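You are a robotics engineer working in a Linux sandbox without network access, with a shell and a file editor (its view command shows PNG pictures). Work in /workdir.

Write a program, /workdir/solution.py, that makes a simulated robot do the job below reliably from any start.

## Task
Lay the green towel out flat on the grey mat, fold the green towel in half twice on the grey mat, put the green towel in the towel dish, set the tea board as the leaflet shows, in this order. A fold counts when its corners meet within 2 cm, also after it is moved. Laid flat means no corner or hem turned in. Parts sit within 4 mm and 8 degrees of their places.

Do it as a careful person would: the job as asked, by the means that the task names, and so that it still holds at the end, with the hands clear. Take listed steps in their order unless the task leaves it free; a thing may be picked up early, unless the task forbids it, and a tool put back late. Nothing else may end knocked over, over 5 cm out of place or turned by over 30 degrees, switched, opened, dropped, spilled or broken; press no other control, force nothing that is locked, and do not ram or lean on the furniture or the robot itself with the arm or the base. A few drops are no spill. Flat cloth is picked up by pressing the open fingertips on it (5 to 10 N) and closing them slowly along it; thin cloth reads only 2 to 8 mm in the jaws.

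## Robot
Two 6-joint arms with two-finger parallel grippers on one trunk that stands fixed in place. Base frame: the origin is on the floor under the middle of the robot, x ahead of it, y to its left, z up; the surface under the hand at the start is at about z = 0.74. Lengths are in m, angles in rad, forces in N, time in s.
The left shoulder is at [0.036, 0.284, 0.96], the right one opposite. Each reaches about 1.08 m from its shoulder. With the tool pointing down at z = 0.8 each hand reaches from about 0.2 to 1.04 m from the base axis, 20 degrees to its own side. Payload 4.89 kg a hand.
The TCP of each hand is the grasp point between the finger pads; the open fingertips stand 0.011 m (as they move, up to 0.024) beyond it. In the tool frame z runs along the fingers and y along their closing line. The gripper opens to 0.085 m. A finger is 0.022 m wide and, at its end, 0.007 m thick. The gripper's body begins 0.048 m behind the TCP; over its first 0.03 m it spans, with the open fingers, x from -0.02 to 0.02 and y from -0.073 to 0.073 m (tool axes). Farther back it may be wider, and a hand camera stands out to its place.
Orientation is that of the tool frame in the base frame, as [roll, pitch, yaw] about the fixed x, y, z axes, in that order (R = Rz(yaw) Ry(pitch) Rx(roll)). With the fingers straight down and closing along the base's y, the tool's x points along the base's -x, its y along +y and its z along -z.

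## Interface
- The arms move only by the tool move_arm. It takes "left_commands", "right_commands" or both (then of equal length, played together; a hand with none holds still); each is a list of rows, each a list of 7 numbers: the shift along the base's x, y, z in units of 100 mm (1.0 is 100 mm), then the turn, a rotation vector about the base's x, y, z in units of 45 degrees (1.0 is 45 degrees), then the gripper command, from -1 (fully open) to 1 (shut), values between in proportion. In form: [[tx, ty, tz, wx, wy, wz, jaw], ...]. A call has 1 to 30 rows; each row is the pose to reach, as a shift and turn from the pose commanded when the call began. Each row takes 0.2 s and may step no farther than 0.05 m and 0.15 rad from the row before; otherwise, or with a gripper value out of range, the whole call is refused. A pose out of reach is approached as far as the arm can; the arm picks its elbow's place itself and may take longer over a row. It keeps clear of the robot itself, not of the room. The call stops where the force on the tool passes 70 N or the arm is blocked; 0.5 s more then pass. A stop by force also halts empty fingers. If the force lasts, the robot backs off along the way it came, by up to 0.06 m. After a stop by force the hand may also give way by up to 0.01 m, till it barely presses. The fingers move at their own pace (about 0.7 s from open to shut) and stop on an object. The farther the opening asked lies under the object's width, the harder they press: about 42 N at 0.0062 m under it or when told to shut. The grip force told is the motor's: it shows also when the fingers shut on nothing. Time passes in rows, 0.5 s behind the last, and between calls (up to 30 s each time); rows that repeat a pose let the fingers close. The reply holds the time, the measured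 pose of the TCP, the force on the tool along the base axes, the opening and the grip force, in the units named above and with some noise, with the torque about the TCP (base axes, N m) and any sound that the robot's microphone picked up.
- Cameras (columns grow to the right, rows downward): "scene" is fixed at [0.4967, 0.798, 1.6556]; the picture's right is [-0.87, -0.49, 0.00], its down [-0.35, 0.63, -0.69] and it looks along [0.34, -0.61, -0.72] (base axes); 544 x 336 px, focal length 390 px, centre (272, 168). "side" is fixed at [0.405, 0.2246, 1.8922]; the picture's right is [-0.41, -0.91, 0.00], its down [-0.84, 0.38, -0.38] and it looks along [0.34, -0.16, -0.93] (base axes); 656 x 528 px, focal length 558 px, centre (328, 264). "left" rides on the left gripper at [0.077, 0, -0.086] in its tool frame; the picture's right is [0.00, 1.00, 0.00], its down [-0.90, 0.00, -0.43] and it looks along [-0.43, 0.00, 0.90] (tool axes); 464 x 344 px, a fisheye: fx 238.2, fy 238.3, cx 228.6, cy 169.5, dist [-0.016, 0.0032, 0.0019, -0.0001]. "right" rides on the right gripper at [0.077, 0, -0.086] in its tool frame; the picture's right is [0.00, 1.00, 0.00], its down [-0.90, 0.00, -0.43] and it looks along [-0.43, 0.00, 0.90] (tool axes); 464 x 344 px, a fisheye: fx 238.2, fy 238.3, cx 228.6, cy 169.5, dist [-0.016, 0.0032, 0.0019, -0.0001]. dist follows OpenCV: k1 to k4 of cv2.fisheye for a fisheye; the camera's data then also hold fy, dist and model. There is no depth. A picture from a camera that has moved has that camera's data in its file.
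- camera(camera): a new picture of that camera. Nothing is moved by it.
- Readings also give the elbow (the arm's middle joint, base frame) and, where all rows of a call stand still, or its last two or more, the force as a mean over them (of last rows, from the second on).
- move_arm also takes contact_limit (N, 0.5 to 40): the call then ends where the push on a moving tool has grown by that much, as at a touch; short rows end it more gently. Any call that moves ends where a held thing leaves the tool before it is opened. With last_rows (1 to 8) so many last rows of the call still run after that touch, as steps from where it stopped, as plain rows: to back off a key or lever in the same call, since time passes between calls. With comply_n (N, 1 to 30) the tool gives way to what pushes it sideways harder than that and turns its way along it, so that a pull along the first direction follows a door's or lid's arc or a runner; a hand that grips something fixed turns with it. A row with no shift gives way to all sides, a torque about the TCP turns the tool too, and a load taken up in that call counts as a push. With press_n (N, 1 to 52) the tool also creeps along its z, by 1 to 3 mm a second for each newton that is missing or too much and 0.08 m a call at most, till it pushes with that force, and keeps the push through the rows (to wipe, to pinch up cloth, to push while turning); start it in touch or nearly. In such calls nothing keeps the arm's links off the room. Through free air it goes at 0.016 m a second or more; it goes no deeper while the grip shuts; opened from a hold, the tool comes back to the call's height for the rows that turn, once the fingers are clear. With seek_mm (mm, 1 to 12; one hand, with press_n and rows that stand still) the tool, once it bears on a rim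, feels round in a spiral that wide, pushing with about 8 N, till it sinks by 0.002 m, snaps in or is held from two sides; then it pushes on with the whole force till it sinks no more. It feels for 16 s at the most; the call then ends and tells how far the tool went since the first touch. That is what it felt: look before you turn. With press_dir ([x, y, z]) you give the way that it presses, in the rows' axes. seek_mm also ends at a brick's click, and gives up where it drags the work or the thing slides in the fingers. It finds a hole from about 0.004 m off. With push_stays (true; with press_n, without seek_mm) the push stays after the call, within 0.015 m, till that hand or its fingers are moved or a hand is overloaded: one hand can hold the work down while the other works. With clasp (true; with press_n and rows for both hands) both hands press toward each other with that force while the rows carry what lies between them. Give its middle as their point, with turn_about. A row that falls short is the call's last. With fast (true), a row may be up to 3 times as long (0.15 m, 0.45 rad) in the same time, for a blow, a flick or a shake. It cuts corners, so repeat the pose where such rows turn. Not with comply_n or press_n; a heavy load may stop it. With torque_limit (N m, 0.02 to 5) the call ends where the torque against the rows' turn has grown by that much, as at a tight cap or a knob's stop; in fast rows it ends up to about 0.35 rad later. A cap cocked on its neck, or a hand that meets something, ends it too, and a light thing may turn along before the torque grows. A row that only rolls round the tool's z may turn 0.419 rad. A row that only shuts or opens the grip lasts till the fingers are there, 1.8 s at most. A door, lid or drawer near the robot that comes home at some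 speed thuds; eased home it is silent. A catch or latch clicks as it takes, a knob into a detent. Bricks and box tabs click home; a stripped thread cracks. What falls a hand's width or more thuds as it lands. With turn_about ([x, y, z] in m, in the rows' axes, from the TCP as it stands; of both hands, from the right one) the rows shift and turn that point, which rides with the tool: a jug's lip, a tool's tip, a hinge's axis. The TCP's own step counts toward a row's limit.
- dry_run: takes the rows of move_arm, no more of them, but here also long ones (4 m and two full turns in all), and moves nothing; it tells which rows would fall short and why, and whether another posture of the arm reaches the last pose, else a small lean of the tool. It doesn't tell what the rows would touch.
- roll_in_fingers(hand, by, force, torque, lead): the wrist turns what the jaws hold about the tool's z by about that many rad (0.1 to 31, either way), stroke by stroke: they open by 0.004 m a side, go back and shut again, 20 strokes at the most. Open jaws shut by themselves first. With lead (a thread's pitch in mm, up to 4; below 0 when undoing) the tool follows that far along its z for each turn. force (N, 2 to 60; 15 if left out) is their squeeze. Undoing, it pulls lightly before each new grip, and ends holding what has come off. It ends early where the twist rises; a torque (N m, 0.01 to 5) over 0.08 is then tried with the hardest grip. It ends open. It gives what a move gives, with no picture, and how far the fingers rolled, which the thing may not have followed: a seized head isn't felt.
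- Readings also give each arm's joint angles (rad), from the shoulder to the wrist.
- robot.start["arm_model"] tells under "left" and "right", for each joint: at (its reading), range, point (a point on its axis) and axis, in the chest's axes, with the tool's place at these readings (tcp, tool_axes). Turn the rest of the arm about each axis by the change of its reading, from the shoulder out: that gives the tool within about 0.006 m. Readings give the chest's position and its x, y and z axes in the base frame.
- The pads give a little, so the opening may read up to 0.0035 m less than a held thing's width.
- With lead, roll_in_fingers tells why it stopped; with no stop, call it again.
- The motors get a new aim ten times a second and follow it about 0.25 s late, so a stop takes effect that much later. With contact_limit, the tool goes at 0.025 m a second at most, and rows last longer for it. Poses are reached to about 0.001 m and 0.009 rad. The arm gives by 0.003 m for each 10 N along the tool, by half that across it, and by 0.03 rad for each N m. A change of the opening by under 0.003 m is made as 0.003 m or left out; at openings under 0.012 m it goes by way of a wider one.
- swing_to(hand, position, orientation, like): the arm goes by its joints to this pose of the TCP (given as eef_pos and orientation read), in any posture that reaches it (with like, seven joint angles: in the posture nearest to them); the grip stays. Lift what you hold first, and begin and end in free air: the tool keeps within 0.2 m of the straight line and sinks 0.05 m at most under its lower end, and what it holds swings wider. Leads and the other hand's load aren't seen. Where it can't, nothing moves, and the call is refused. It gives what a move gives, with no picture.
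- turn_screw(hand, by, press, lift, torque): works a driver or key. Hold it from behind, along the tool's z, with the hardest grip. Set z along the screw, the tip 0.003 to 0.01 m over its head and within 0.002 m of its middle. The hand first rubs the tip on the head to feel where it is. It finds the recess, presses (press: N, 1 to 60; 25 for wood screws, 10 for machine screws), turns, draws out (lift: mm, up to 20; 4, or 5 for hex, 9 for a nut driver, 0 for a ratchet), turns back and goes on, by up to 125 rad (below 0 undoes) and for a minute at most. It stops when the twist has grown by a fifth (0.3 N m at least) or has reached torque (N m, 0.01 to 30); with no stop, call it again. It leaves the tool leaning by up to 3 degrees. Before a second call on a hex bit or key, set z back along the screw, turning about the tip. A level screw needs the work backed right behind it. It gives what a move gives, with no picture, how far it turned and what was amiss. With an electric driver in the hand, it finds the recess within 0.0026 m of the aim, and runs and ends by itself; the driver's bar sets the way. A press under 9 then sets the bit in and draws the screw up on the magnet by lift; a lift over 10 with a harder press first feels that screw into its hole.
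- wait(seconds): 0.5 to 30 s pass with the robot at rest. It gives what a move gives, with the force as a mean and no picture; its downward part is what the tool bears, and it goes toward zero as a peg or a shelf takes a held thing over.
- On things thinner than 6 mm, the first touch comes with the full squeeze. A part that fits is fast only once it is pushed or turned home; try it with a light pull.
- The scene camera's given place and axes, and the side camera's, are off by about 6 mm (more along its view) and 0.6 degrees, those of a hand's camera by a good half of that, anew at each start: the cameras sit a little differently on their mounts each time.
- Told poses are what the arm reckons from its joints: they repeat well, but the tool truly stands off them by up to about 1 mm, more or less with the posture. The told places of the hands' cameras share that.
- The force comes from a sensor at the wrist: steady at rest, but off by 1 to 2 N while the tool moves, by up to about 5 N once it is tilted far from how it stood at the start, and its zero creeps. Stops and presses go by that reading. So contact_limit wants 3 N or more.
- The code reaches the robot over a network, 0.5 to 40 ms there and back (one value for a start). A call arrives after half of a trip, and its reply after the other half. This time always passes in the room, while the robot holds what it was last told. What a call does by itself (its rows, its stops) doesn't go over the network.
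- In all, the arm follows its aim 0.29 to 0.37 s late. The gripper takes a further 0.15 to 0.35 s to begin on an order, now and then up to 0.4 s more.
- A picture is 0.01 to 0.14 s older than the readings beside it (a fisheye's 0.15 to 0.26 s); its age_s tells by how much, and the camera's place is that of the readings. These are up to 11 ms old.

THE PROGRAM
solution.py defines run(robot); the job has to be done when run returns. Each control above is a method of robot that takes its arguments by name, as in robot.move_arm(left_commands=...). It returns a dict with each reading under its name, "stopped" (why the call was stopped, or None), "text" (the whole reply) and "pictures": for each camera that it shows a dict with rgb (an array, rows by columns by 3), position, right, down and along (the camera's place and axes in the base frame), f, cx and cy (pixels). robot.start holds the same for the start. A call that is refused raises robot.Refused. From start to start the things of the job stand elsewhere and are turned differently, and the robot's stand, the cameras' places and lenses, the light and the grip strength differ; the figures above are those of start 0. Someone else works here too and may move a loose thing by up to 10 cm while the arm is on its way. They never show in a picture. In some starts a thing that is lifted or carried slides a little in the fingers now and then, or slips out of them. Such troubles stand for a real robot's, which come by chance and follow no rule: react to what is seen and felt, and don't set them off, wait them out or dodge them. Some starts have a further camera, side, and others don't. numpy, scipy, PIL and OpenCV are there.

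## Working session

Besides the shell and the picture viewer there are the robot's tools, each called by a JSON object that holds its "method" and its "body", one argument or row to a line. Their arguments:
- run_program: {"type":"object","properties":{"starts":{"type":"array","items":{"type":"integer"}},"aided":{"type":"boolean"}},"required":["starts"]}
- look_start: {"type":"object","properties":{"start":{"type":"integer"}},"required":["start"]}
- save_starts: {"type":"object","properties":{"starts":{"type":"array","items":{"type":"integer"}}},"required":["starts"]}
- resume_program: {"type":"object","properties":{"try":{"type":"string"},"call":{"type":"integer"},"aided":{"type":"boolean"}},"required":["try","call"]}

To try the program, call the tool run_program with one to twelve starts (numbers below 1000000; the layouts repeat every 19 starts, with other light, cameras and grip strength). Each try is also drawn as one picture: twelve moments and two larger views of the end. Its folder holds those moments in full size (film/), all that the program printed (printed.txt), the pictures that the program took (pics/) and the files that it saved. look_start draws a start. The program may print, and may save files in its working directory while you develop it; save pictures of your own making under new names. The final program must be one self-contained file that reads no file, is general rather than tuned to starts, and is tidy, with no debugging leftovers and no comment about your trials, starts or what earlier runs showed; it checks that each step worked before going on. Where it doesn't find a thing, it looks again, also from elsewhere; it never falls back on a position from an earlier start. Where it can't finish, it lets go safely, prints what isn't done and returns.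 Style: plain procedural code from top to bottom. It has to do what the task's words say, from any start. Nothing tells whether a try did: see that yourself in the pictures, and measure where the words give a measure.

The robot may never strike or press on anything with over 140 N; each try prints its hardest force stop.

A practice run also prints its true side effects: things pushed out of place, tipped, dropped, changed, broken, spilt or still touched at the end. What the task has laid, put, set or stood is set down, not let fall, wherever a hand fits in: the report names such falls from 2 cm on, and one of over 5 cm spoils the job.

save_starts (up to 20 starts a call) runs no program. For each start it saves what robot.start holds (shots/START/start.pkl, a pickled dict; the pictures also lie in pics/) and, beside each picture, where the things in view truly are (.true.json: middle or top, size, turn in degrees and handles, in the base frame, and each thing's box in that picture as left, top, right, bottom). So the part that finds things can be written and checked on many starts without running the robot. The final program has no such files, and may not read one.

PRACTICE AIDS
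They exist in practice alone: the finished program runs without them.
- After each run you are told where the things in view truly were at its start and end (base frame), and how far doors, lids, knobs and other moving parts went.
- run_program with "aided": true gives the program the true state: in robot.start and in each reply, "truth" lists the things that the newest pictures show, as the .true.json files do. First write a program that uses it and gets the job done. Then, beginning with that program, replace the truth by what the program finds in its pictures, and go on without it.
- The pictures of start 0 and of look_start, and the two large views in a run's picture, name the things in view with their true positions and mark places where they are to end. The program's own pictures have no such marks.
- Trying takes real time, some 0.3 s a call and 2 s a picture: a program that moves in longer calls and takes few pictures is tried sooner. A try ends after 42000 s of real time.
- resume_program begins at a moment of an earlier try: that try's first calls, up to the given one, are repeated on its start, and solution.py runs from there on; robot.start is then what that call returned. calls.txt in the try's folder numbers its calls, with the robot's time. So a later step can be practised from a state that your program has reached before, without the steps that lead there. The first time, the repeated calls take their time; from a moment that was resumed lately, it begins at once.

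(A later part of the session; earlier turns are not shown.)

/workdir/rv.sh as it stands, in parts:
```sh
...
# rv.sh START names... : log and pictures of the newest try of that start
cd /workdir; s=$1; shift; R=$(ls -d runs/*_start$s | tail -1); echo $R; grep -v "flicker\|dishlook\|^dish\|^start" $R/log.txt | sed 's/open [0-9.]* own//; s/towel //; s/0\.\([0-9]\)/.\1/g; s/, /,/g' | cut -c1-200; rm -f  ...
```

{"method": "run_program", "body": {
  "starts": [155,156,157,158,159,160,161,162,163,164,165,166]
}}

```text
start 155: the program ran to its end; ended at 642 s after 324 calls; force stops 0; side effects: none; picture: runs/089_start155/film.png
truly, at the start (base frame, m): green towel middle [0.945, -0.202, 0.764], its own corners [[0.982, -0.144, 0.762], [1.006, -0.265, 0.741], [0.917, -0.205, 0.796], [0.935, -0.113, 0.741]], 25% lying open; grey mat top [0.81, 0.37, 0.741], turned -90.0 degrees; towel dish top [0.885, 0.027, 0.744], turned -90.0 degrees; tea board middle [0.668, 0.04, 0.75], turned -86.0 degrees; clay teapot middle [0.71, -0.149, 0.766], turned -102.0 degrees; tea strainer middle [0.72, -0.275, 0.759], turned 125.0 degrees; teapot lid middle [0.805, -0.28, 0.756], turned -96.0 degrees; tasting cup middle [0.625, -0.101, 0.757], turned -92.0 degrees; tasting cup middle [0.619, -0.171, 0.757], turned -87.0 degrees; tasting cup middle [0.635, -0.269, 0.757], turned -79.0 degrees; leaflet middle [0.57, -0.446, 0.873], turned 0.0 degrees; brown sugar jar middle [0.605, -0.605, 0.807], turned 0.0 degrees; pump collar middle [0.495, -0.63, 0.755], turned 0.0 degrees
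truly, at the end (base frame, m): green towel middle [0.881, 0.038, 0.75], its own corners [[0.82, 0.119, 0.751], [0.819, 0.121, 0.749], [0.822, 0.124, 0.746], [0.825, 0.124, 0.745]], 26% lying open; grey mat top [0.81, 0.37, 0.741], turned -90.0 degrees; towel dish top [0.885, 0.026, 0.744], turned -90.0 degrees; tea board middle [0.668, 0.04, 0.75], turned -86.0 degrees; clay teapot middle [0.704, 0.042, 0.782], turned -86.0 degrees; tea strainer middle [0.702, 0.043, 0.797], turned 124.0 degrees; teapot lid middle [0.702, 0.043, 0.826], turned -97.0 degrees; tasting cup middle [0.621, 0.098, 0.773], turned -92.0 degrees; tasting cup middle [0.626, 0.036, 0.773], turned -87.0 degrees; tasting cup middle [0.631, -0.025, 0.773], turned -65.0 degrees; towel dish middle [0.885, 0.026, 0.75], turned -90.0 degrees; leaflet middle [1.149, -0.102, 0.873], turned -88.0 degrees
The towel lies folded in its dish and the tea board is set.

start 156: the program ran to its end; ended at 713 s after 358 calls; force stops 0; side effects: none; picture: runs/089_start156/film.png
truly, at the start (base frame, m): green towel middle [0.939, -0.207, 0.761], its own corners [[0.978, -0.145, 0.741], [1.016, -0.274, 0.741], [0.872, -0.194, 0.767], [0.874, -0.116, 0.741]], 26% lying open; grey mat top [0.81, 0.37, 0.741], turned -90.0 degrees; towel dish top [0.885, 0.027, 0.744], turned -90.0 degrees; tea board middle [0.676, 0.118, 0.751], turned -179.0 degrees; clay teapot middle [0.705, -0.164, 0.766], turned -89.0 degrees; tea strainer middle [0.696, -0.266, 0.759], turned -53.0 degrees; teapot lid middle [0.778, -0.276, 0.756], turned -174.0 degrees; tasting cup middle [0.666, -0.065, 0.757], turned -114.0 degrees; tasting cup middle [0.618, -0.191, 0.757], turned -73.0 degrees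; tasting cup middle [0.618, -0.295, 0.757], turned -125.0 degrees; leaflet middle [0.57, -0.446, 0.873], turned 0.0 degrees; brown sugar jar middle [0.605, -0.605, 0.807], turned 0.0 degrees; pump collar middle [0.495, -0.63, 0.755], turned 0.0 degrees
truly, at the end (base frame, m): green towel middle [0.888, 0.041, 0.748], its own corners [[0.833, 0.122, 0.755], [0.828, 0.122, 0.753], [0.83, 0.128, 0.756], [0.833, 0.128, 0.753]], 27% lying open; grey mat top [0.81, 0.37, 0.741], turned -90.0 degrees; towel dish top [0.885, 0.03, 0.744], turned -90.0 degrees; tea board middle [0.676, 0.118, 0.751], turned -179.0 degrees; clay teapot middle [0.677, 0.081, 0.782], turned -179.0 degrees; tea strainer middle [0.678, 0.082, 0.798], turned -57.0 degrees; teapot lid middle [0.679, 0.081, 0.826], turned -174.0 degrees; tasting cup middle [0.737, 0.161, 0.774], turned -114.0 degrees; tasting cup middle [0.675, 0.16, 0.774], turned -65.0 degrees; tasting cup middle [0.615, 0.158, 0.774], turned -79.0 degrees; towel dish middle [0.885, 0.03, 0.75], turned -90.0 degrees
set_part, attempt 1: the strainer has been moved
The towel lies folded in its dish and the tea board is set.

start 157: the program ran to its end; ended at 711 s after 359 calls; force stops 0; side effects: none; picture: runs/089_start157/film.png
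truly, at the start (base frame, m): green towel middle [0.935, -0.214, 0.759], its own corners [[0.974, -0.144, 0.741], [0.998, -0.277, 0.741], [0.902, -0.191, 0.776], [0.895, -0.11, 0.741]], 26% lying open; grey mat top [0.81, 0.37, 0.741], turned -90.0 degrees; towel dish top [0.885, 0.027, 0.744], turned -90.0 degrees; tea board middle [0.676, 0.032, 0.75], turned -82.0 degrees; clay teapot middle [0.726, -0.143, 0.766], turned 94.0 degrees; tea strainer middle [0.732, -0.299, 0.759], turned 3.0 degrees; teapot lid middle [0.779, -0.237, 0.756], turned -95.0 degrees; tasting cup middle [0.651, -0.119, 0.757], turned -86.0 degrees; tasting cup middle [0.622, -0.186, 0.757], turned -79.0 degrees; tasting cup middle [0.649, -0.269, 0.757], turned -10.0 degrees; leaflet middle [0.57, -0.446, 0.873], turned 0.0 degrees; brown sugar jar middle [0.605, -0.605, 0.807], turned 0.0 degrees; towel dish middle [0.885, 0.027, 0.75], turned -90.0 degrees
truly, at the end (base frame, m): green towel middle [0.885, 0.021, 0.75], its own corners [[0.813, 0.097, 0.749], [0.81, 0.094, 0.748], [0.811, 0.098, 0.747], [0.817, 0.099, 0.745]], 25% lying open; grey mat top [0.81, 0.37, 0.741], turned -90.0 degrees; towel dish top [0.885, 0.027, 0.744], turned -90.0 degrees; tea board middle [0.676, 0.032, 0.75], turned -82.0 degrees; clay teapot middle [0.711, 0.036, 0.782], turned -82.0 degrees; tea strainer middle [0.712, 0.037, 0.797], turned 1.0 degrees; teapot lid middle [0.712, 0.037, 0.826], turned -96.0 degrees; tasting cup middle [0.626, 0.087, 0.773], turned -86.0 degrees; tasting cup middle [0.634, 0.026, 0.773], turned -26.0 degrees; tasting cup middle [0.643, -0.036, 0.773], turned 12.0 degrees; towel dish middle [0.885, 0.027, 0.75], turned -90.0 degrees; leaflet middle [1.17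, -0.025, 0.873], turned -88.0 degrees
set_part, attempt 1: the teapot does not sit in its place
The towel lies folded in its dish and the tea board is set.

start 158: the program ran to its end; ended at 744 s after 371 calls; force stops 0; side effects: none; picture: runs/089_start158/film.png
truly, at the start (base frame, m): green towel middle [0.919, -0.318, 0.76], its own corners [[0.963, -0.247, 0.741], [0.989, -0.376, 0.741], [0.889, -0.307, 0.781], [0.885, -0.214, 0.741]], 26% lying open; grey mat top [0.81, 0.27, 0.741], turned -90.0 degrees; towel dish top [0.885, -0.073, 0.744], turned -90.0 degrees; tea board middle [0.666, -0.048, 0.75], turned -106.0 degrees; clay teapot middle [0.742, -0.265, 0.766], turned -26.0 degrees; tea strainer middle [0.716, -0.382, 0.759], turned -162.0 degrees; teapot lid middle [0.785, -0.356, 0.756], turned -94.0 degrees; tasting cup middle [0.634, -0.205, 0.757], turned -9.0 degrees; tasting cup middle [0.625, -0.331, 0.757], turned -89.0 degrees; tasting cup middle [0.627, -0.394, 0.757], turned -4.0 degrees; leaflet middle [0.57, -0.546, 0.873], turned 0.0 degrees; brown sugar jar middle [0.605, -0.705, 0.807], turned 0.0 degrees; towel dish middle [0.885, -0.073, 0.75], turned -90.0 degrees; pump collar middle [0.495, -0.73, 0.755], turned 0.0 degrees
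truly, at the end (base frame, m): green towel middle [0.885, -0.06, 0.749], its own corners [[0.826, 0.024, 0.749], [0.828, 0.022, 0.75], [0.83, 0.025, 0.745], [0.824, 0.025, 0.747]], 25% lying open; grey mat top [0.81, 0.27, 0.741], turned -90.0 degrees; towel dish top [0.885, -0.073, 0.744], turned -90.0 degrees; tea board middle [0.666, -0.048, 0.75], turned -106.0 degrees; clay teapot middle [0.7, -0.058, 0.782], turned -105.0 degrees; tea strainer middle [0.699, -0.058, 0.797], turned -161.0 degrees; teapot lid middle [0.699, -0.058, 0.826], turned -93.0 degrees; tasting cup middle [0.643, 0.024, 0.773], turned -9.0 degrees; tasting cup middle [0.625, -0.036, 0.773], turned -75.0 degrees; tasting cup middle [0.608, -0.096, 0.773], turned -4.0 degrees; towel dish middle [0.885, -0.073, 0.75], turned -90.0 degrees; leaflet middle [1.158, -0.094, 0.873], turned -103.0 degrees
set_part, attempt 1: the strainer has been moved
The towel lies folded in its dish and the tea board is set.

start 159: the program ran to its end; ended at 2549 s after 1325 calls; force stops 0; side effects: none; picture: runs/089_start159/film.png
truly, at the start (base frame, m): green towel middle [0.939, -0.115, 0.761], its own corners [[0.97, -0.043, 0.741], [1.022, -0.169, 0.741], [0.902, -0.136, 0.789], [0.889, -0.007, 0.741]], 31% lying open; grey mat top [0.81, 0.47, 0.741], turned -90.0 degrees; towel dish top [0.885, 0.127, 0.744], turned -90.0 degrees; tea board middle [0.656, 0.155, 0.75], turned -98.0 degrees; clay teapot middle [0.738, -0.051, 0.766], turned -70.0 degrees; tea strainer middle [0.709, -0.165, 0.759], turned -95.0 degrees; teapot lid middle [0.771, -0.174, 0.756], turned -93.0 degrees; tasting cup middle [0.645, 0.01, 0.757], turned -102.0 degrees; tasting cup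 middle [0.617, -0.105, 0.757], turned 25.0 degrees; tasting cup middle [0.64, -0.188, 0.757], turned 108.0 degrees; leaflet middle [0.57, -0.347, 0.873], turned 0.0 degrees; brown sugar jar middle [0.605, -0.505, 0.807], turned 0.0 degrees
truly, at the end (base frame, m): green towel middle [0.883, 0.125, 0.749], its own corners [[0.819, 0.211, 0.754], [0.819, 0.2, 0.751], [0.819, 0.205, 0.745], [0.816, 0.212, 0.746]], 26% lying open; grey mat top [0.81, 0.47, 0.741], turned -90.0 degrees; towel dish top [0.884, 0.124, 0.744], turned -91.0 degrees; tea board middle [0.656, 0.155, 0.75], turned -98.0 degrees; clay teapot middle [0.693, 0.15, 0.782], turned -98.0 degrees; tea strainer middle [0.694, 0.152, 0.797], turned -101.0 degrees; teapot lid middle [0.695, 0.151, 0.826], turned -78.0 degrees; tasting cup middle [0.623, 0.221, 0.773], turned -102.0 degrees; tasting cup middle [0.614, 0.16, 0.773], turned 22.0 degrees; tasting cup middle [0.605, 0.099, 0.773], turned 124.0 degrees; towel dish middle [0.884, 0.124, 0.75], turned -91.0 degrees
put_towel_away, attempt 1: the corners of the folded towel do not meet
put_towel_away, attempt 2: the corners of the folded towel do not meet
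put_towel_away, attempt 3: the corners of the folded towel do not meet
put_towel_away, attempt 4: the towel does not lie flat on the mat
put_towel_away, attempt 5: the corners of the folded towel do not meet
The towel lies folded in its dish and the tea board is set.

start 160: the program ran to its end; ended at 656 s after 326 calls; force stops 0; side effects: none; picture: runs/089_start160/film.png
truly, at the start (base frame, m): green towel middle [0.936, -0.315, 0.76], its own corners [[0.974, -0.25, 0.741], [1.013, -0.382, 0.741], [0.925, -0.318, 0.785], [0.909, -0.203, 0.742]], 25% lying open; grey mat top [0.81, 0.27, 0.741], turned -90.0 degrees; towel dish top [0.885, -0.073, 0.744], turned -90.0 degrees; tea board middle [0.652, -0.04, 0.75], turned 97.0 degrees; clay teapot middle [0.702, -0.227, 0.766], turned -98.0 degrees; tea strainer middle [0.684, -0.373, 0.759], turned -75.0 degrees; teapot lid middle [0.79, -0.361, 0.756], turned -102.0 degrees; tasting cup middle [0.613, -0.197, 0.757], turned 180.0 degrees; tasting cup middle [0.611, -0.284, 0.757], turned 61.0 degrees; tasting cup middle [0.617, -0.378, 0.757], turned -81.0 degrees; leaflet middle [0.57, -0.546, 0.873], turned 0.0 degrees; brown sugar jar middle [0.605, -0.705, 0.807], turned 0.0 degrees
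truly, at the end (base frame, m): green towel middle [0.884, -0.068, 0.749], its own corners [[0.82, 0.013, 0.75], [0.818, 0.015, 0.748], [0.816, 0.017, 0.746], [0.821, 0.017, 0.745]], 25% lying open; grey mat top [0.81, 0.27, 0.741], turned -90.0 degrees; towel dish top [0.885, -0.073, 0.744], turned -90.0 degrees; tea board middle [0.652, -0.04, 0.75], turned 97.0 degrees; clay teapot middle [0.617, -0.044, 0.782], turned 97.0 degrees; tea strainer middle [0.618, -0.045, 0.797], turned -77.0 degrees; teapot lid middle [0.619, -0.045, 0.826], turned -104.0 degrees; tasting cup middle [0.685, 0.027, 0.773], turned -176.0 degrees; tasting cup middle [0.694, -0.035, 0.773], turned 62.0 degrees; tasting cup middle [0.702, -0.096, 0.773], turned -80.0 degrees; towel dish middle [0.885, -0.073, 0.75], turned -90.0 degrees; leaflet middle [1.177, -0.18, 0.873], turned -97.0 degrees
The towel lies folded in its dish and the tea board is set.

start 161: the program ran to its end; ended at 1051 s after 534 calls; force stops 0; side effects: none; picture: runs/089_start161/film.png
truly, at the start (base frame, m): green towel middle [0.942, -0.167, 0.76], its own corners [[0.982, -0.095, 0.741], [1.015, -0.229, 0.741], [0.896, -0.156, 0.774], [0.918, -0.053, 0.741]], 31% lying open; grey mat top [0.81, 0.42, 0.741], turned -90.0 degrees; towel dish top [0.885, 0.077, 0.744], turned -90.0 degrees; tea board middle [0.673, 0.078, 0.75], turned -86.0 degrees; clay teapot middle [0.71, -0.089, 0.766], turned -94.0 degrees; tea strainer middle [0.78, -0.117, 0.759], turned -93.0 degrees; teapot lid middle [0.772, -0.206, 0.756], turned -91.0 degrees; tasting cup middle [0.613, -0.057, 0.757], turned -89.0 degrees; tasting cup middle [0.621, -0.156, 0.757], turned -79.0 degrees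; tasting cup middle [0.632, -0.249, 0.757], turned -26.0 degrees; leaflet middle [0.57, -0.397, 0.873], turned 0.0 degrees; brown sugar jar middle [0.605, -0.555, 0.807], turned 0.0 degrees
truly, at the end (base frame, m): green towel middle [0.883, 0.086, 0.749], its own corners [[0.82, 0.168, 0.751], [0.825, 0.161, 0.753], [0.823, 0.172, 0.745], [0.82, 0.173, 0.748]], 26% lying open; grey mat top [0.81, 0.42, 0.741], turned -90.0 degrees; towel dish top [0.884, 0.074, 0.744], turned -91.0 degrees; tea board middle [0.673, 0.078, 0.75], turned -86.0 degrees; clay teapot middle [0.708, 0.079, 0.782], turned -84.0 degrees; tea strainer middle [0.707, 0.08, 0.797], turned -93.0 degrees; teapot lid middle [0.707, 0.079, 0.826], turned -92.0 degrees; tasting cup middle [0.626, 0.136, 0.773], turned -90.0 degrees; tasting cup middle [0.631, 0.073, 0.773], turned -80.0 degrees; tasting cup middle [0.636, 0.012, 0.773], turned -11.0 degrees; towel dish middle [0.884, 0.074, 0.75], turned -91.0 degrees; leaflet middle [1.17, -0.008, 0.873], turned -83.0 degrees
put_towel_away, attempt 1: the corners of the folded towel do not meet
The towel lies folded in its dish and the tea board is set.

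start 162: the program ran to its end; ended at 659 s after 327 calls; force stops 0; side effects: none; picture: runs/089_start162/film.png
truly, at the start (base frame, m): green towel middle [0.951, -0.22, 0.761], its own corners [[0.994, -0.16, 0.757], [1.011, -0.279, 0.741], [0.875, -0.205, 0.746], [0.92, -0.127, 0.741]], 22% lying open; grey mat top [0.81, 0.37, 0.741], turned -90.0 degrees; towel dish top [0.885, 0.027, 0.744], turned -90.0 degrees; tea board middle [0.676, 0.023, 0.75], turned -94.0 degrees; clay teapot middle [0.729, -0.165, 0.766], turned -84.0 degrees; tea strainer middle [0.711, -0.275, 0.759], turned -11.0 degrees; teapot lid middle [0.777, -0.262, 0.756], turned 84.0 degrees; tasting cup middle [0.642, -0.123, 0.757], turned -104.0 degrees; tasting cup middle [0.603, -0.197, 0.757], turned 97.0 degrees; tasting cup middle [0.634, -0.263, 0.757], turned -91.0 degrees; leaflet middle [0.57, -0.447, 0.873], turned 0.0 degrees
truly, at the end (base frame, m): green towel middle [0.886, 0.025, 0.748], its own corners [[0.817, 0.103, 0.749], [0.823, 0.102, 0.751], [0.819, 0.109, 0.747], [0.817, 0.108, 0.748]], 26% lying open; grey mat top [0.81, 0.37, 0.741], turned -90.0 degrees; towel dish top [0.885, 0.025, 0.744], turned -90.0 degrees; tea board middle [0.676, 0.023, 0.75], turned -94.0 degrees; clay teapot middle [0.713, 0.02, 0.782], turned -94.0 degrees; tea strainer middle [0.713, 0.022, 0.797], turned 15.0 degrees; teapot lid middle [0.713, 0.021, 0.826], turned 85.0 degrees; tasting cup middle [0.64, 0.088, 0.773], turned -104.0 degrees; tasting cup middle [0.635, 0.027, 0.773], turned 96.0 degrees; tasting cup middle [0.631, -0.036, 0.773], turned -91.0 degrees; towel dish middle [0.885, 0.025, 0.75], turned -90.0 degrees
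The towel lies folded in its dish and the tea board is set.

start 163: the program ran to its end; ended at 1848 s after 951 calls; force stops 0; side effects: none; picture: runs/089_start163/film.png
truly, at the start (base frame, m): green towel middle [0.939, -0.206, 0.759], its own corners [[0.977, -0.138, 0.741], [1.004, -0.267, 0.741], [0.918, -0.182, 0.778], [0.899, -0.109, 0.741]], 24% lying open; grey mat top [0.81, 0.37, 0.741], turned -90.0 degrees; towel dish top [0.885, 0.027, 0.744], turned -90.0 degrees; tea board middle [0.679, 0.022, 0.75], turned -91.0 degrees; clay teapot middle [0.704, -0.154, 0.766], turned 91.0 degrees; tea strainer middle [0.732, -0.251, 0.759], turned 156.0 degrees; teapot lid middle [0.807, -0.272, 0.756], turned -81.0 degrees; tasting cup middle [0.618, -0.109, 0.757], turned -95.0 degrees; tasting cup middle [0.605, -0.182, 0.757], turned 79.0 degrees; tasting cup middle [0.62, -0.256, 0.757], turned 82.0 degrees; leaflet middle [0.57, -0.447, 0.873], turned 0.0 degrees; towel dish middle [0.885, 0.027, 0.75], turned -90.0 degrees; brown sugar jar middle [0.605, -0.605, 0.807], turned 0.0 degrees
truly, at the end (base frame, m): green towel middle [0.886, 0.036, 0.749], its own corners [[0.818, 0.112, 0.755], [0.825, 0.124, 0.745], [0.818, 0.121, 0.749], [0.815, 0.112, 0.748]], 26% lying open; grey mat top [0.81, 0.37, 0.741], turned -90.0 degrees; towel dish top [0.885, 0.026, 0.744], turned -90.0 degrees; tea board middle [0.681, 0.023, 0.75], turned -92.0 degrees; clay teapot middle [0.718, 0.023, 0.782], turned -91.0 degrees; tea strainer middle [0.719, 0.024, 0.797], turned 164.0 degrees; teapot lid middle [0.72, 0.025, 0.826], turned -82.0 degrees; tasting cup middle [0.642, 0.086, 0.773], turned -94.0 degrees; tasting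 cup middle [0.637, 0.024, 0.773], turned 81.0 degrees; tasting cup middle [0.638, -0.038, 0.773], turned 86.0 degrees; towel dish middle [0.885, 0.026, 0.75], turned -90.0 degrees; leaflet middle [1.156, -0.078, 0.873], turned -80.0 degrees
put_towel_away, attempt 1: the corners of the folded towel do not meet
put_towel_away, attempt 2: the corners of the folded towel do not meet
put_towel_away, attempt 3: the towel does not lie flat on the mat
set_part, attempt 1: the strainer did not go into its place
set_part, attempt 1: the cup did not go into its place
set_part, attempt 2: the cup does not sit in its place
The towel lies folded in its dish and the tea board is set.

start 164: the program ran to its end; ended at 659 s after 339 calls; force stops 0; side effects: none; picture: runs/089_start164/film.png
truly, at the start (base frame, m): green towel middle [0.932, -0.106, 0.761], its own corners [[0.981, -0.043, 0.741], [1.011, -0.172, 0.743], [0.91, -0.125, 0.792], [0.903, 0.003, 0.742]], 30% lying open; grey mat top [0.81, 0.47, 0.741], turned -90.0 degrees; towel dish top [0.885, 0.127, 0.744], turned -90.0 degrees; tea board middle [0.666, 0.113, 0.75], turned -93.0 degrees; clay teapot middle [0.733, -0.051, 0.766], turned -96.0 degrees; tea strainer middle [0.716, -0.174, 0.759], turned 15.0 degrees; teapot lid middle [0.794, -0.187, 0.756], turned -88.0 degrees; tasting cup middle [0.625, -0.019, 0.757], turned 85.0 degrees; tasting cup middle [0.649, -0.096, 0.757], turned -89.0 degrees; tasting cup middle [0.629, -0.174, 0.757], turned -87.0 degrees; leaflet middle [0.57, -0.346, 0.873], turned 0.0 degrees; brown sugar jar middle [0.605, -0.505, 0.807], turned 0.0 degrees
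truly, at the end (base frame, m): green towel middle [0.875, 0.131, 0.749], its own corners [[0.808, 0.212, 0.749], [0.807, 0.204, 0.75], [0.811, 0.217, 0.745], [0.806, 0.215, 0.746]], 25% lying open; grey mat top [0.81, 0.47, 0.741], turned -90.0 degrees; towel dish top [0.884, 0.124, 0.744], turned -91.0 degrees; tea board middle [0.666, 0.113, 0.75], turned -93.0 degrees; clay teapot middle [0.701, 0.11, 0.782], turned -94.0 degrees; tea strainer middle [0.701, 0.111, 0.797], turned 16.0 degrees; teapot lid middle [0.7, 0.111, 0.826], turned -89.0 degrees; tasting cup middle [0.627, 0.177, 0.773], turned 84.0 degrees; tasting cup middle [0.624, 0.115, 0.773], turned -82.0 degrees; tasting cup middle [0.619, 0.053, 0.773], turned -79.0 degrees; towel dish middle [0.884, 0.124, 0.75], turned -91.0 degrees
The towel lies folded in its dish and the tea board is set.

start 165: the program ran to its end; ended at 691 s after 356 calls; force stops 0; side effects: none; picture: runs/089_start165/film.png
truly, at the start (base frame, m): green towel middle [0.919, -0.218, 0.76], its own corners [[0.963, -0.148, 0.741], [0.989, -0.276, 0.741], [0.889, -0.207, 0.781], [0.885, -0.114, 0.741]], 26% lying open; grey mat top [0.81, 0.37, 0.741], turned -90.0 degrees; towel dish top [0.885, 0.027, 0.744], turned -90.0 degrees; tea board middle [0.661, 0.048, 0.75], turned -90.0 degrees; clay teapot middle [0.718, -0.145, 0.766], turned -89.0 degrees; tea strainer middle [0.703, -0.285, 0.759], turned 113.0 degrees; teapot lid middle [0.796, -0.277, 0.756], turned -92.0 degrees; tasting cup middle [0.638, -0.139, 0.757], turned -81.0 degrees; tasting cup middle [0.641, -0.209, 0.757], turned -88.0 degrees; tasting cup middle [0.635, -0.282, 0.757], turned 4.0 degrees; leaflet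 middle [0.57, -0.447, 0.873], turned 0.0 degrees; towel dish middle [0.885, 0.027, 0.75], turned -90.0 degrees; brown sugar jar middle [0.605, -0.605, 0.807], turned 0.0 degrees
truly, at the end (base frame, m): green towel middle [0.885, 0.038, 0.748], its own corners [[0.826, 0.118, 0.754], [0.821, 0.117, 0.748], [0.823, 0.125, 0.747], [0.829, 0.125, 0.746]], 27% lying open; grey mat top [0.81, 0.37, 0.741], turned -90.0 degrees; towel dish top [0.885, 0.027, 0.744], turned -91.0 degrees; tea board middle [0.661, 0.048, 0.75], turned -90.0 degrees; clay teapot middle [0.696, 0.045, 0.782], turned -90.0 degrees; tea strainer middle [0.696, 0.047, 0.797], turned 111.0 degrees; teapot lid middle [0.696, 0.047, 0.826], turned -92.0 degrees; tasting cup middle [0.619, 0.109, 0.773], turned -81.0 degrees; tasting cup middle [0.618, 0.048, 0.773], turned -65.0 degrees; tasting cup middle [0.62, -0.015, 0.773], turned 41.0 degrees; towel dish middle [0.885, 0.027, 0.75], turned -91.0 degrees; leaflet middle [1.149, -0.094, 0.873], turned -90.0 degrees
set_part, attempt 1: the teapot has been moved
The towel lies folded in its dish and the tea board is set.

start 166: the program ran to its end; ended at 691 s after 345 calls; force stops 0; side effects: none; picture: runs/089_start166/film.png
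truly, at the start (base frame, m): green towel middle [0.929, -0.216, 0.761], its own corners [[0.987, -0.156, 0.741], [1.016, -0.285, 0.741], [0.912, -0.205, 0.788], [0.885, -0.114, 0.741]], 26% lying open; grey mat top [0.81, 0.37, 0.741], turned -90.0 degrees; towel dish top [0.885, 0.027, 0.744], turned -90.0 degrees; tea board middle [0.675, 0.047, 0.75], turned -90.0 degrees; clay teapot middle [0.729, -0.132, 0.766], turned -97.0 degrees; tea strainer middle [0.72, -0.251, 0.759], turned 19.0 degrees; teapot lid middle [0.787, -0.284, 0.756], turned -87.0 degrees; tasting cup middle [0.613, -0.095, 0.757], turned 24.0 degrees; tasting cup middle [0.618, -0.188, 0.757], turned -99.0 degrees; tasting cup middle [0.624, -0.257, 0.757], turned -91.0 degrees; leaflet middle [0.57, -0.446, 0.873], turned 0.0 degrees; brown sugar jar middle [0.605, -0.605, 0.807], turned 0.0 degrees
truly, at the end (base frame, m): green towel middle [0.886, 0.035, 0.749], its own corners [[0.831, 0.119, 0.752], [0.827, 0.118, 0.751], [0.83, 0.126, 0.745], [0.838, 0.126, 0.745]], 26% lying open; grey mat top [0.81, 0.37, 0.741], turned -90.0 degrees; towel dish top [0.885, 0.028, 0.744], turned -90.0 degrees; tea board middle [0.675, 0.047, 0.75], turned -90.0 degrees; clay teapot middle [0.711, 0.046, 0.782], turned -89.0 degrees; tea strainer middle [0.71, 0.046, 0.797], turned 15.0 degrees; teapot lid middle [0.709, 0.046, 0.826], turned -87.0 degrees; tasting cup middle [0.633, 0.108, 0.773], turned 26.0 degrees; tasting cup middle [0.632, 0.045, 0.773], turned -98.0 degrees; tasting cup middle [0.633, -0.016, 0.773], turned -90.0 degrees; towel dish middle [0.885, 0.028, 0.75], turned -90.0 degrees; leaflet middle [1.176, -0.02, 0.873], turned -92.0 degrees
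The towel lies folded in its dish and the tea board is set.
```

```bash
cd /workdir && mkdir -p dev/old/v089 && cp dev/{lib,see,tsee,fl,f5,tea,main}.py dev/old/v089/; ls runs/089_start155 | grep -v pkl; cat > dev/judge.py <<'E'
"""judge.py FILE: FILE holds lines 'start  <the run's line on the true end state>'"""
import sys,re,ast,numpy as np
def judge(s,l):
    c=np.array(ast.literal_eval(re.search(r'own corners (\[\[.*?\]\])',l)[1]))
    g=lambda n:[(np.array(ast.literal_eval(a)),float(b)) for a,b in re.findall(n+r' middle (\[.*?\]), turned (\S+)',l)]
    (b,y),=g('tea board'); a=np.radians(y); R=np.array([[np.cos(a),-np.sin(a)],[np.sin(a),np.cos(a)]])
    loc=lambda p:(p-b)[:2]@R*1000
    o='%s spread %2.0f'%(s,1000*np.linalg.norm(c[:,None]-c,axis=-1).max())
    for n in('clay teapot','tea strainer','teapot lid'):
        (p,t),=g(n); o+=' | %s %4.1f %4.1f z%.0f'%(n[-3:],*(loc(p)-[0,35.5]),p[2]*1000)
        if n=='clay teapot': o+=' yaw%3.0f'%((t-y+180)%360-180)
    for (p,t),u in zip(sorted(g('tasting cup'),key=lambda x:loc(x[0])[0]),(-61,0,61)): o+=' | %4.1f %4.1f'%tuple(loc(p)-[u,-41])
    print(o)
if __name__=='__main__':
  for l in open(sys.argv[1]): judge(*l.split(' ',1))
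E
cat > /tmp/e089.txt <<'E'
155 own corners [[0.82, 0.119, 0.751], [0.819, 0.121, 0.749], [0.822, 0.124, 0.746], [0.825, 0.124, 0.745]] tea board middle [0.668, 0.04, 0.75], turned -86.0 ; clay teapot middle [0.704, 0.042, 0.782], turned -86.0 ; tea strainer middle [0.702, 0.043, 0.797], turned 124.0 ; teapot lid middle [0.702, 0.043, 0.826], turned -97.0 ; tasting cup middle [0.621, 0.098, 0.773], turned 0 ; tasting cup middle [0.626, 0.036, 0.773], turned 0 ; tasting cup middle [0.631, -0.025, 0.773], turned 0
163 own corners [[0.818, 0.112, 0.755], [0.825, 0.124, 0.745], [0.818, 0.121, 0.749], [0.815, 0.112, 0.748]] tea board middle [0.681, 0.023, 0.75], turned -92.0 ; clay teapot middle [0.718, 0.023, 0.782], turned -91.0 ; tea strainer middle [0.719, 0.024, 0.797], turned 164.0 ; teapot lid middle [0.72, 0.025, 0.826], turned -82.0 ; tasting cup middle [0.642, 0.086, 0.773], turned -94.0 ; tasting cup middle [0.637, 0.024, 0.773], turned 81.0 ; tasting cup middle [0.638, -0.038, 0.773], turned 86.0
159 own corners [[0.819, 0.211, 0.754], [0.819, 0.2, 0.751], [0.819, 0.205, 0.745], [0.816, 0.212, 0.746]] tea board middle [0.656, 0.155, 0.75], turned -98.0 ; clay teapot middle [0.693, 0.15, 0.782], turned -98.0 ; tea strainer middle [0.694, 0.152, 0.797], turned -101.0 ; teapot lid middle [0.695, 0.151, 0.826], turned -78.0 ; tasting cup middle [0.623, 0.221, 0.773], turned -102.0 ; tasting cup middle [0.614, 0.16, 0.773], turned 22.0 ; tasting cup middle [0.605, 0.099, 0.773], turned 124.0
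156 own corners [[0.833, 0.122, 0.755], [0.828, 0.122, 0.753], [0.83, 0.128, 0.756], [0.833, 0.128, 0.753]] tea board middle [0.676, 0.118, 0.751], turned -179.0 ; clay teapot middle [0.677, 0.081, 0.782], turned -179.0 ; tea strainer middle [0.678, 0.082, 0.798], turned -57.0 ; teapot lid middle [0.679, 0.081, 0.826], turned -174.0 ; tasting cup middle [0.737, 0.161, 0.774], turned -114.0 ; tasting cup middle [0.675, 0.16, 0.774], turned -65.0 ; tasting cup middle [0.615, 0.158, 0.774], turned -79.0
E
python3 dev/judge.py /tmp/e089.txt; for s in 155 156 157 158 159 160 161 162 163 164 165 166; do echo $s $(grep -E "SITS" runs/089_start$s/log.txt | sed 's/ *SITS //; s/turned 0.0//; s/ \+/ /g' | tr '\n' ';'); done
```

```text
calls.txt
film
film.png
log.txt
pics
printed.txt
solution.py
155 spread  9 | pot  0.5  0.6 z782 yaw  0 | ner -0.6 -1.4 z797 | lid -0.6 -1.4 z826 | -0.1 -1.8 |  1.1 -1.2 |  1.3 -0.4
163 spread 17 | pot -1.3  1.5 z782 yaw  1 | ner -2.3  2.4 z797 | lid -3.4  3.4 z826 | -0.6 -0.2 |  0.5 -3.0 |  1.5  0.2
159 spread 13 | pot -0.2  1.8 z782 yaw  0 | ner -2.3  2.5 z797 | lid -1.5  3.7 z826 |  0.2 -0.9 |  0.9 -1.3 |  1.6 -1.7
156 spread  8 | pot -0.4  1.5 z782 yaw  0 | ner -1.4  0.5 z798 | lid -2.4  1.5 z826 | -0.7 -0.9 |  0.3 -1.0 | -0.7 -0.1
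155 teapot [-0.1 0.6] turned 4.2;strainer [-2. 1.3] turned 0.7;lid [-0.9 0.2] turned 101.5;cup [-1.3 -0.5] ;cup [-0.3 -0.9] ;cup [-0.1 -0.3] ;
156 teapot [ 0.7 -0.6] turned 0.5;strainer [-0.4 1.1] turned 0.5;lid [1.7 1.6] turned 79.3;cup [ 0.1 -0.1] ;cup [-0.1 0.3] ;cup [ 1.2 -0. ] ;
157 teapot [ 0.1 -2.9] turned 3.8;teapot [-0.7 0.2] turned -1.6;strainer [0.8 0.5] turned 4.9;lid [-0.6 -0.4] turned 102.4;cup [0.5 0.4] ;cup [-0.8 0.6] ;cup [-0.4 -0.6] ;
158 teapot [-0.5 0.4] turned 1.5;strainer [-1.3 -0.2] turned 1.7;lid [-0.8 0.8] turned 101.8;cup [0.7 0.8] ;cup [-0.3 0.4] ;cup [-0.1 -0.5] ;
159 teapot [1.6 1. ] turned -0.5;strainer [0.5 1.4] turned 179.3;lid [ 2.4 -3.4] turned -176.3;cup [ 0.2 -0.9] ;cup [-0.2 0.4] ;cup [-0.8 -0.2] ;
160 teapot [ 1.2 -0.7] turned 0.6;strainer [ 0.7 -0.5] turned 0.5;lid [-1.2 0.7] turned 76.2;cup [-0.7 0.3] ;cup [-0. -0.3] ;cup [0.4 0.1] ;
161 teapot [-0.9 -0.4] turned 1.5;strainer [-0.9 0.9] turned 1.9;lid [-2.6 0.1] turned 80.6;cup [-1.7 0.2] ;cup [-0.2 -0.8] ;cup [-0.7 -1. ] ;
162 teapot [ 0.6 -0. ] turned 0.7;strainer [-0.1 0.8] turned 0.7;lid [1. 0.1] turned 103.3;cup [ 0.9 -0.6] ;cup [1.3 0.8] ;cup [ 0.8 -0.5] ;
163 teapot [1.7 1.5] turned 1.3;strainer [0.2 1.3] turned 98.3;lid [-0.3 -0.5] turned 98.4;cup [1.4 0.6] ;cup [2.3 2.9] ;cup [-0.8 1.1] ;cup [1.1 0.3] ;
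164 teapot [-0.6 -0.7] turned 0.6;strainer [-1.1 -0.1] turned -1.1;lid [-1.9 0.7] turned 104.0;cup [-0.9 0. ] ;cup [ 0.3 -0.5] ;cup [-1.3 -0.4] ;
165 teapot [-0.2 -2. ] turned 1.4;strainer [-0.2 0.8] turned 0.8;lid [-0.8 1.5] turned 104.1;cup [ 0.1 -0.1] ;cup [-0.6 0.2] ;cup [ 1.1 -0.6] ;
166 teapot [-1.1 -0.4] turned 0.4;strainer [-1.1 -0.4] turned 2.4;lid [-1.2 0.6] turned 103.4;cup [-0.8 -0.3] ;cup [-1.1 -1.1] ;cup [-0.3 -0. ] ;
```

```bash
cd /workdir && cat dev/un.py | head -40; cat /tmp/u6.py | head -30
```

```text
"""Loads an unaided try's pictures, calibrates, names them and splits them into attempts."""
exec(open('/workdir/dev/off.py').read())
import re, os
log=lambda *a:None
def raw(f):
    p=json.load(open(f[:-4]+'.json')); p['rgb']=cv2.imread(f)[...,::-1].copy(); p['position']=np.array(p['position']); return p
def load(run,s):
    d=f'/workdir/runs/{run}_start{s}'; my=MY[s%19]
    fs=sorted(glob.glob(d+'/pics/*.png'),key=lambda f:int(os.path.basename(f).split('_')[0])); fs=[f for f in fs if '/000_' not in f]
    if not os.path.exists(d+'/fix.pk'):
        P=[raw(f) for f in fs[:8]]; l,m,y=calibrate(P[:5],V(.81,my,0),0.0,.05); pickle.dump({'left':l,'right':calibrate(P[5:],m,y,.002)[0]},open(d+'/fix.pk','wb'))
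    fix=L(d+'/fix.pk'); A=[]; prev=''
    for f in fs[8:]:
        j=json.load(open(f[:-4]+'.json')); x,y,z=j['position']; al=j['along']; h='left' if 'left' in f else 'right'
        if abs(al[2])<0.3: n='hang'
        elif h=='left' and abs(x-.617)<.012 and abs(al[2]+.855)<.015: n='survey'
        elif h=='left' and z<.83: n='margin'
        elif h=='left' and al[2]<-.99: n='hem'
        elif h=='left' and z<.87: n='cornerdish' if prev in('dish','cornerdish') else 'cornermat'
        elif h=='left' and prev=='hem' and abs(z-1.08)<.02: n='dishlook'
        elif h=='left' and prev=='cornermat' and z<1.02: n='dish'
        else: n='heap'
        if n=='heap' and prev!='heap': A.append([])
        A[-1].append((n,f,fix[h])); prev=n
    return A
def get(e): return corrected(raw(e[1]),e[2])
def tile(e,my,W=190):
    p=get(e); n=e[0]
    if n=='survey': im=topview(p,.54,1.0,my-.26,my+.2,.0012)
    elif n=='dish': im=topview(p,.745,1.025,my-.483,my-.203,.0009,.752)
    else: im=bgr(p)[:,60:404]
    return cv2.resize(np.clip(255*(im/255.)**.7,0,255).astype(np.uint8),(W,W),interpolation=cv2.INTER_AREA)
def grid(ims,n,name='a'):
    while len(ims)%n: ims.append(ims[0]*0)
    cv2.imwrite(f'/workdir/v/{name}.png',np.vstack([np.hstack(ims[i:i+n]) for i in range(0,len(ims),n)]))
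def label(im,t,at=(3,12)): cv2.putText(im,t,at,0,.42,(0,255,255),1); return im
def call(e):
    d=os.path.dirname(os.path.dirname(e[1])); fs=sorted([f for f in glob.glob(d+'/pics/*.png') if '/000_' not in f],key=lambda f:int(os.path.basename(f).split('_')[0]))
    return [int(l.split()[0]) for l in open(d+'/calls.txt') if 'camera' in l][fs.index(e[1])]
exec(open('/workdir/dev/un.py').read())
ims=[]
for sa in sys.argv[2:]:
    s,k=map(int,sa.split(':')); my=MY[s%19]; a=load(sys.argv[1],s)[k-1]
    e=[e for e in a if e[0]=='survey'][-1]; rim=outline(get(e),V(.81,my,0)); c=box(rim)
    ims.append(label(tile(e,my,310),sa+' %s'%(np.linalg.norm(c[[1,3]]-c[0],axis=1)*1000).round().astype(int)))
grid(ims,5)
```

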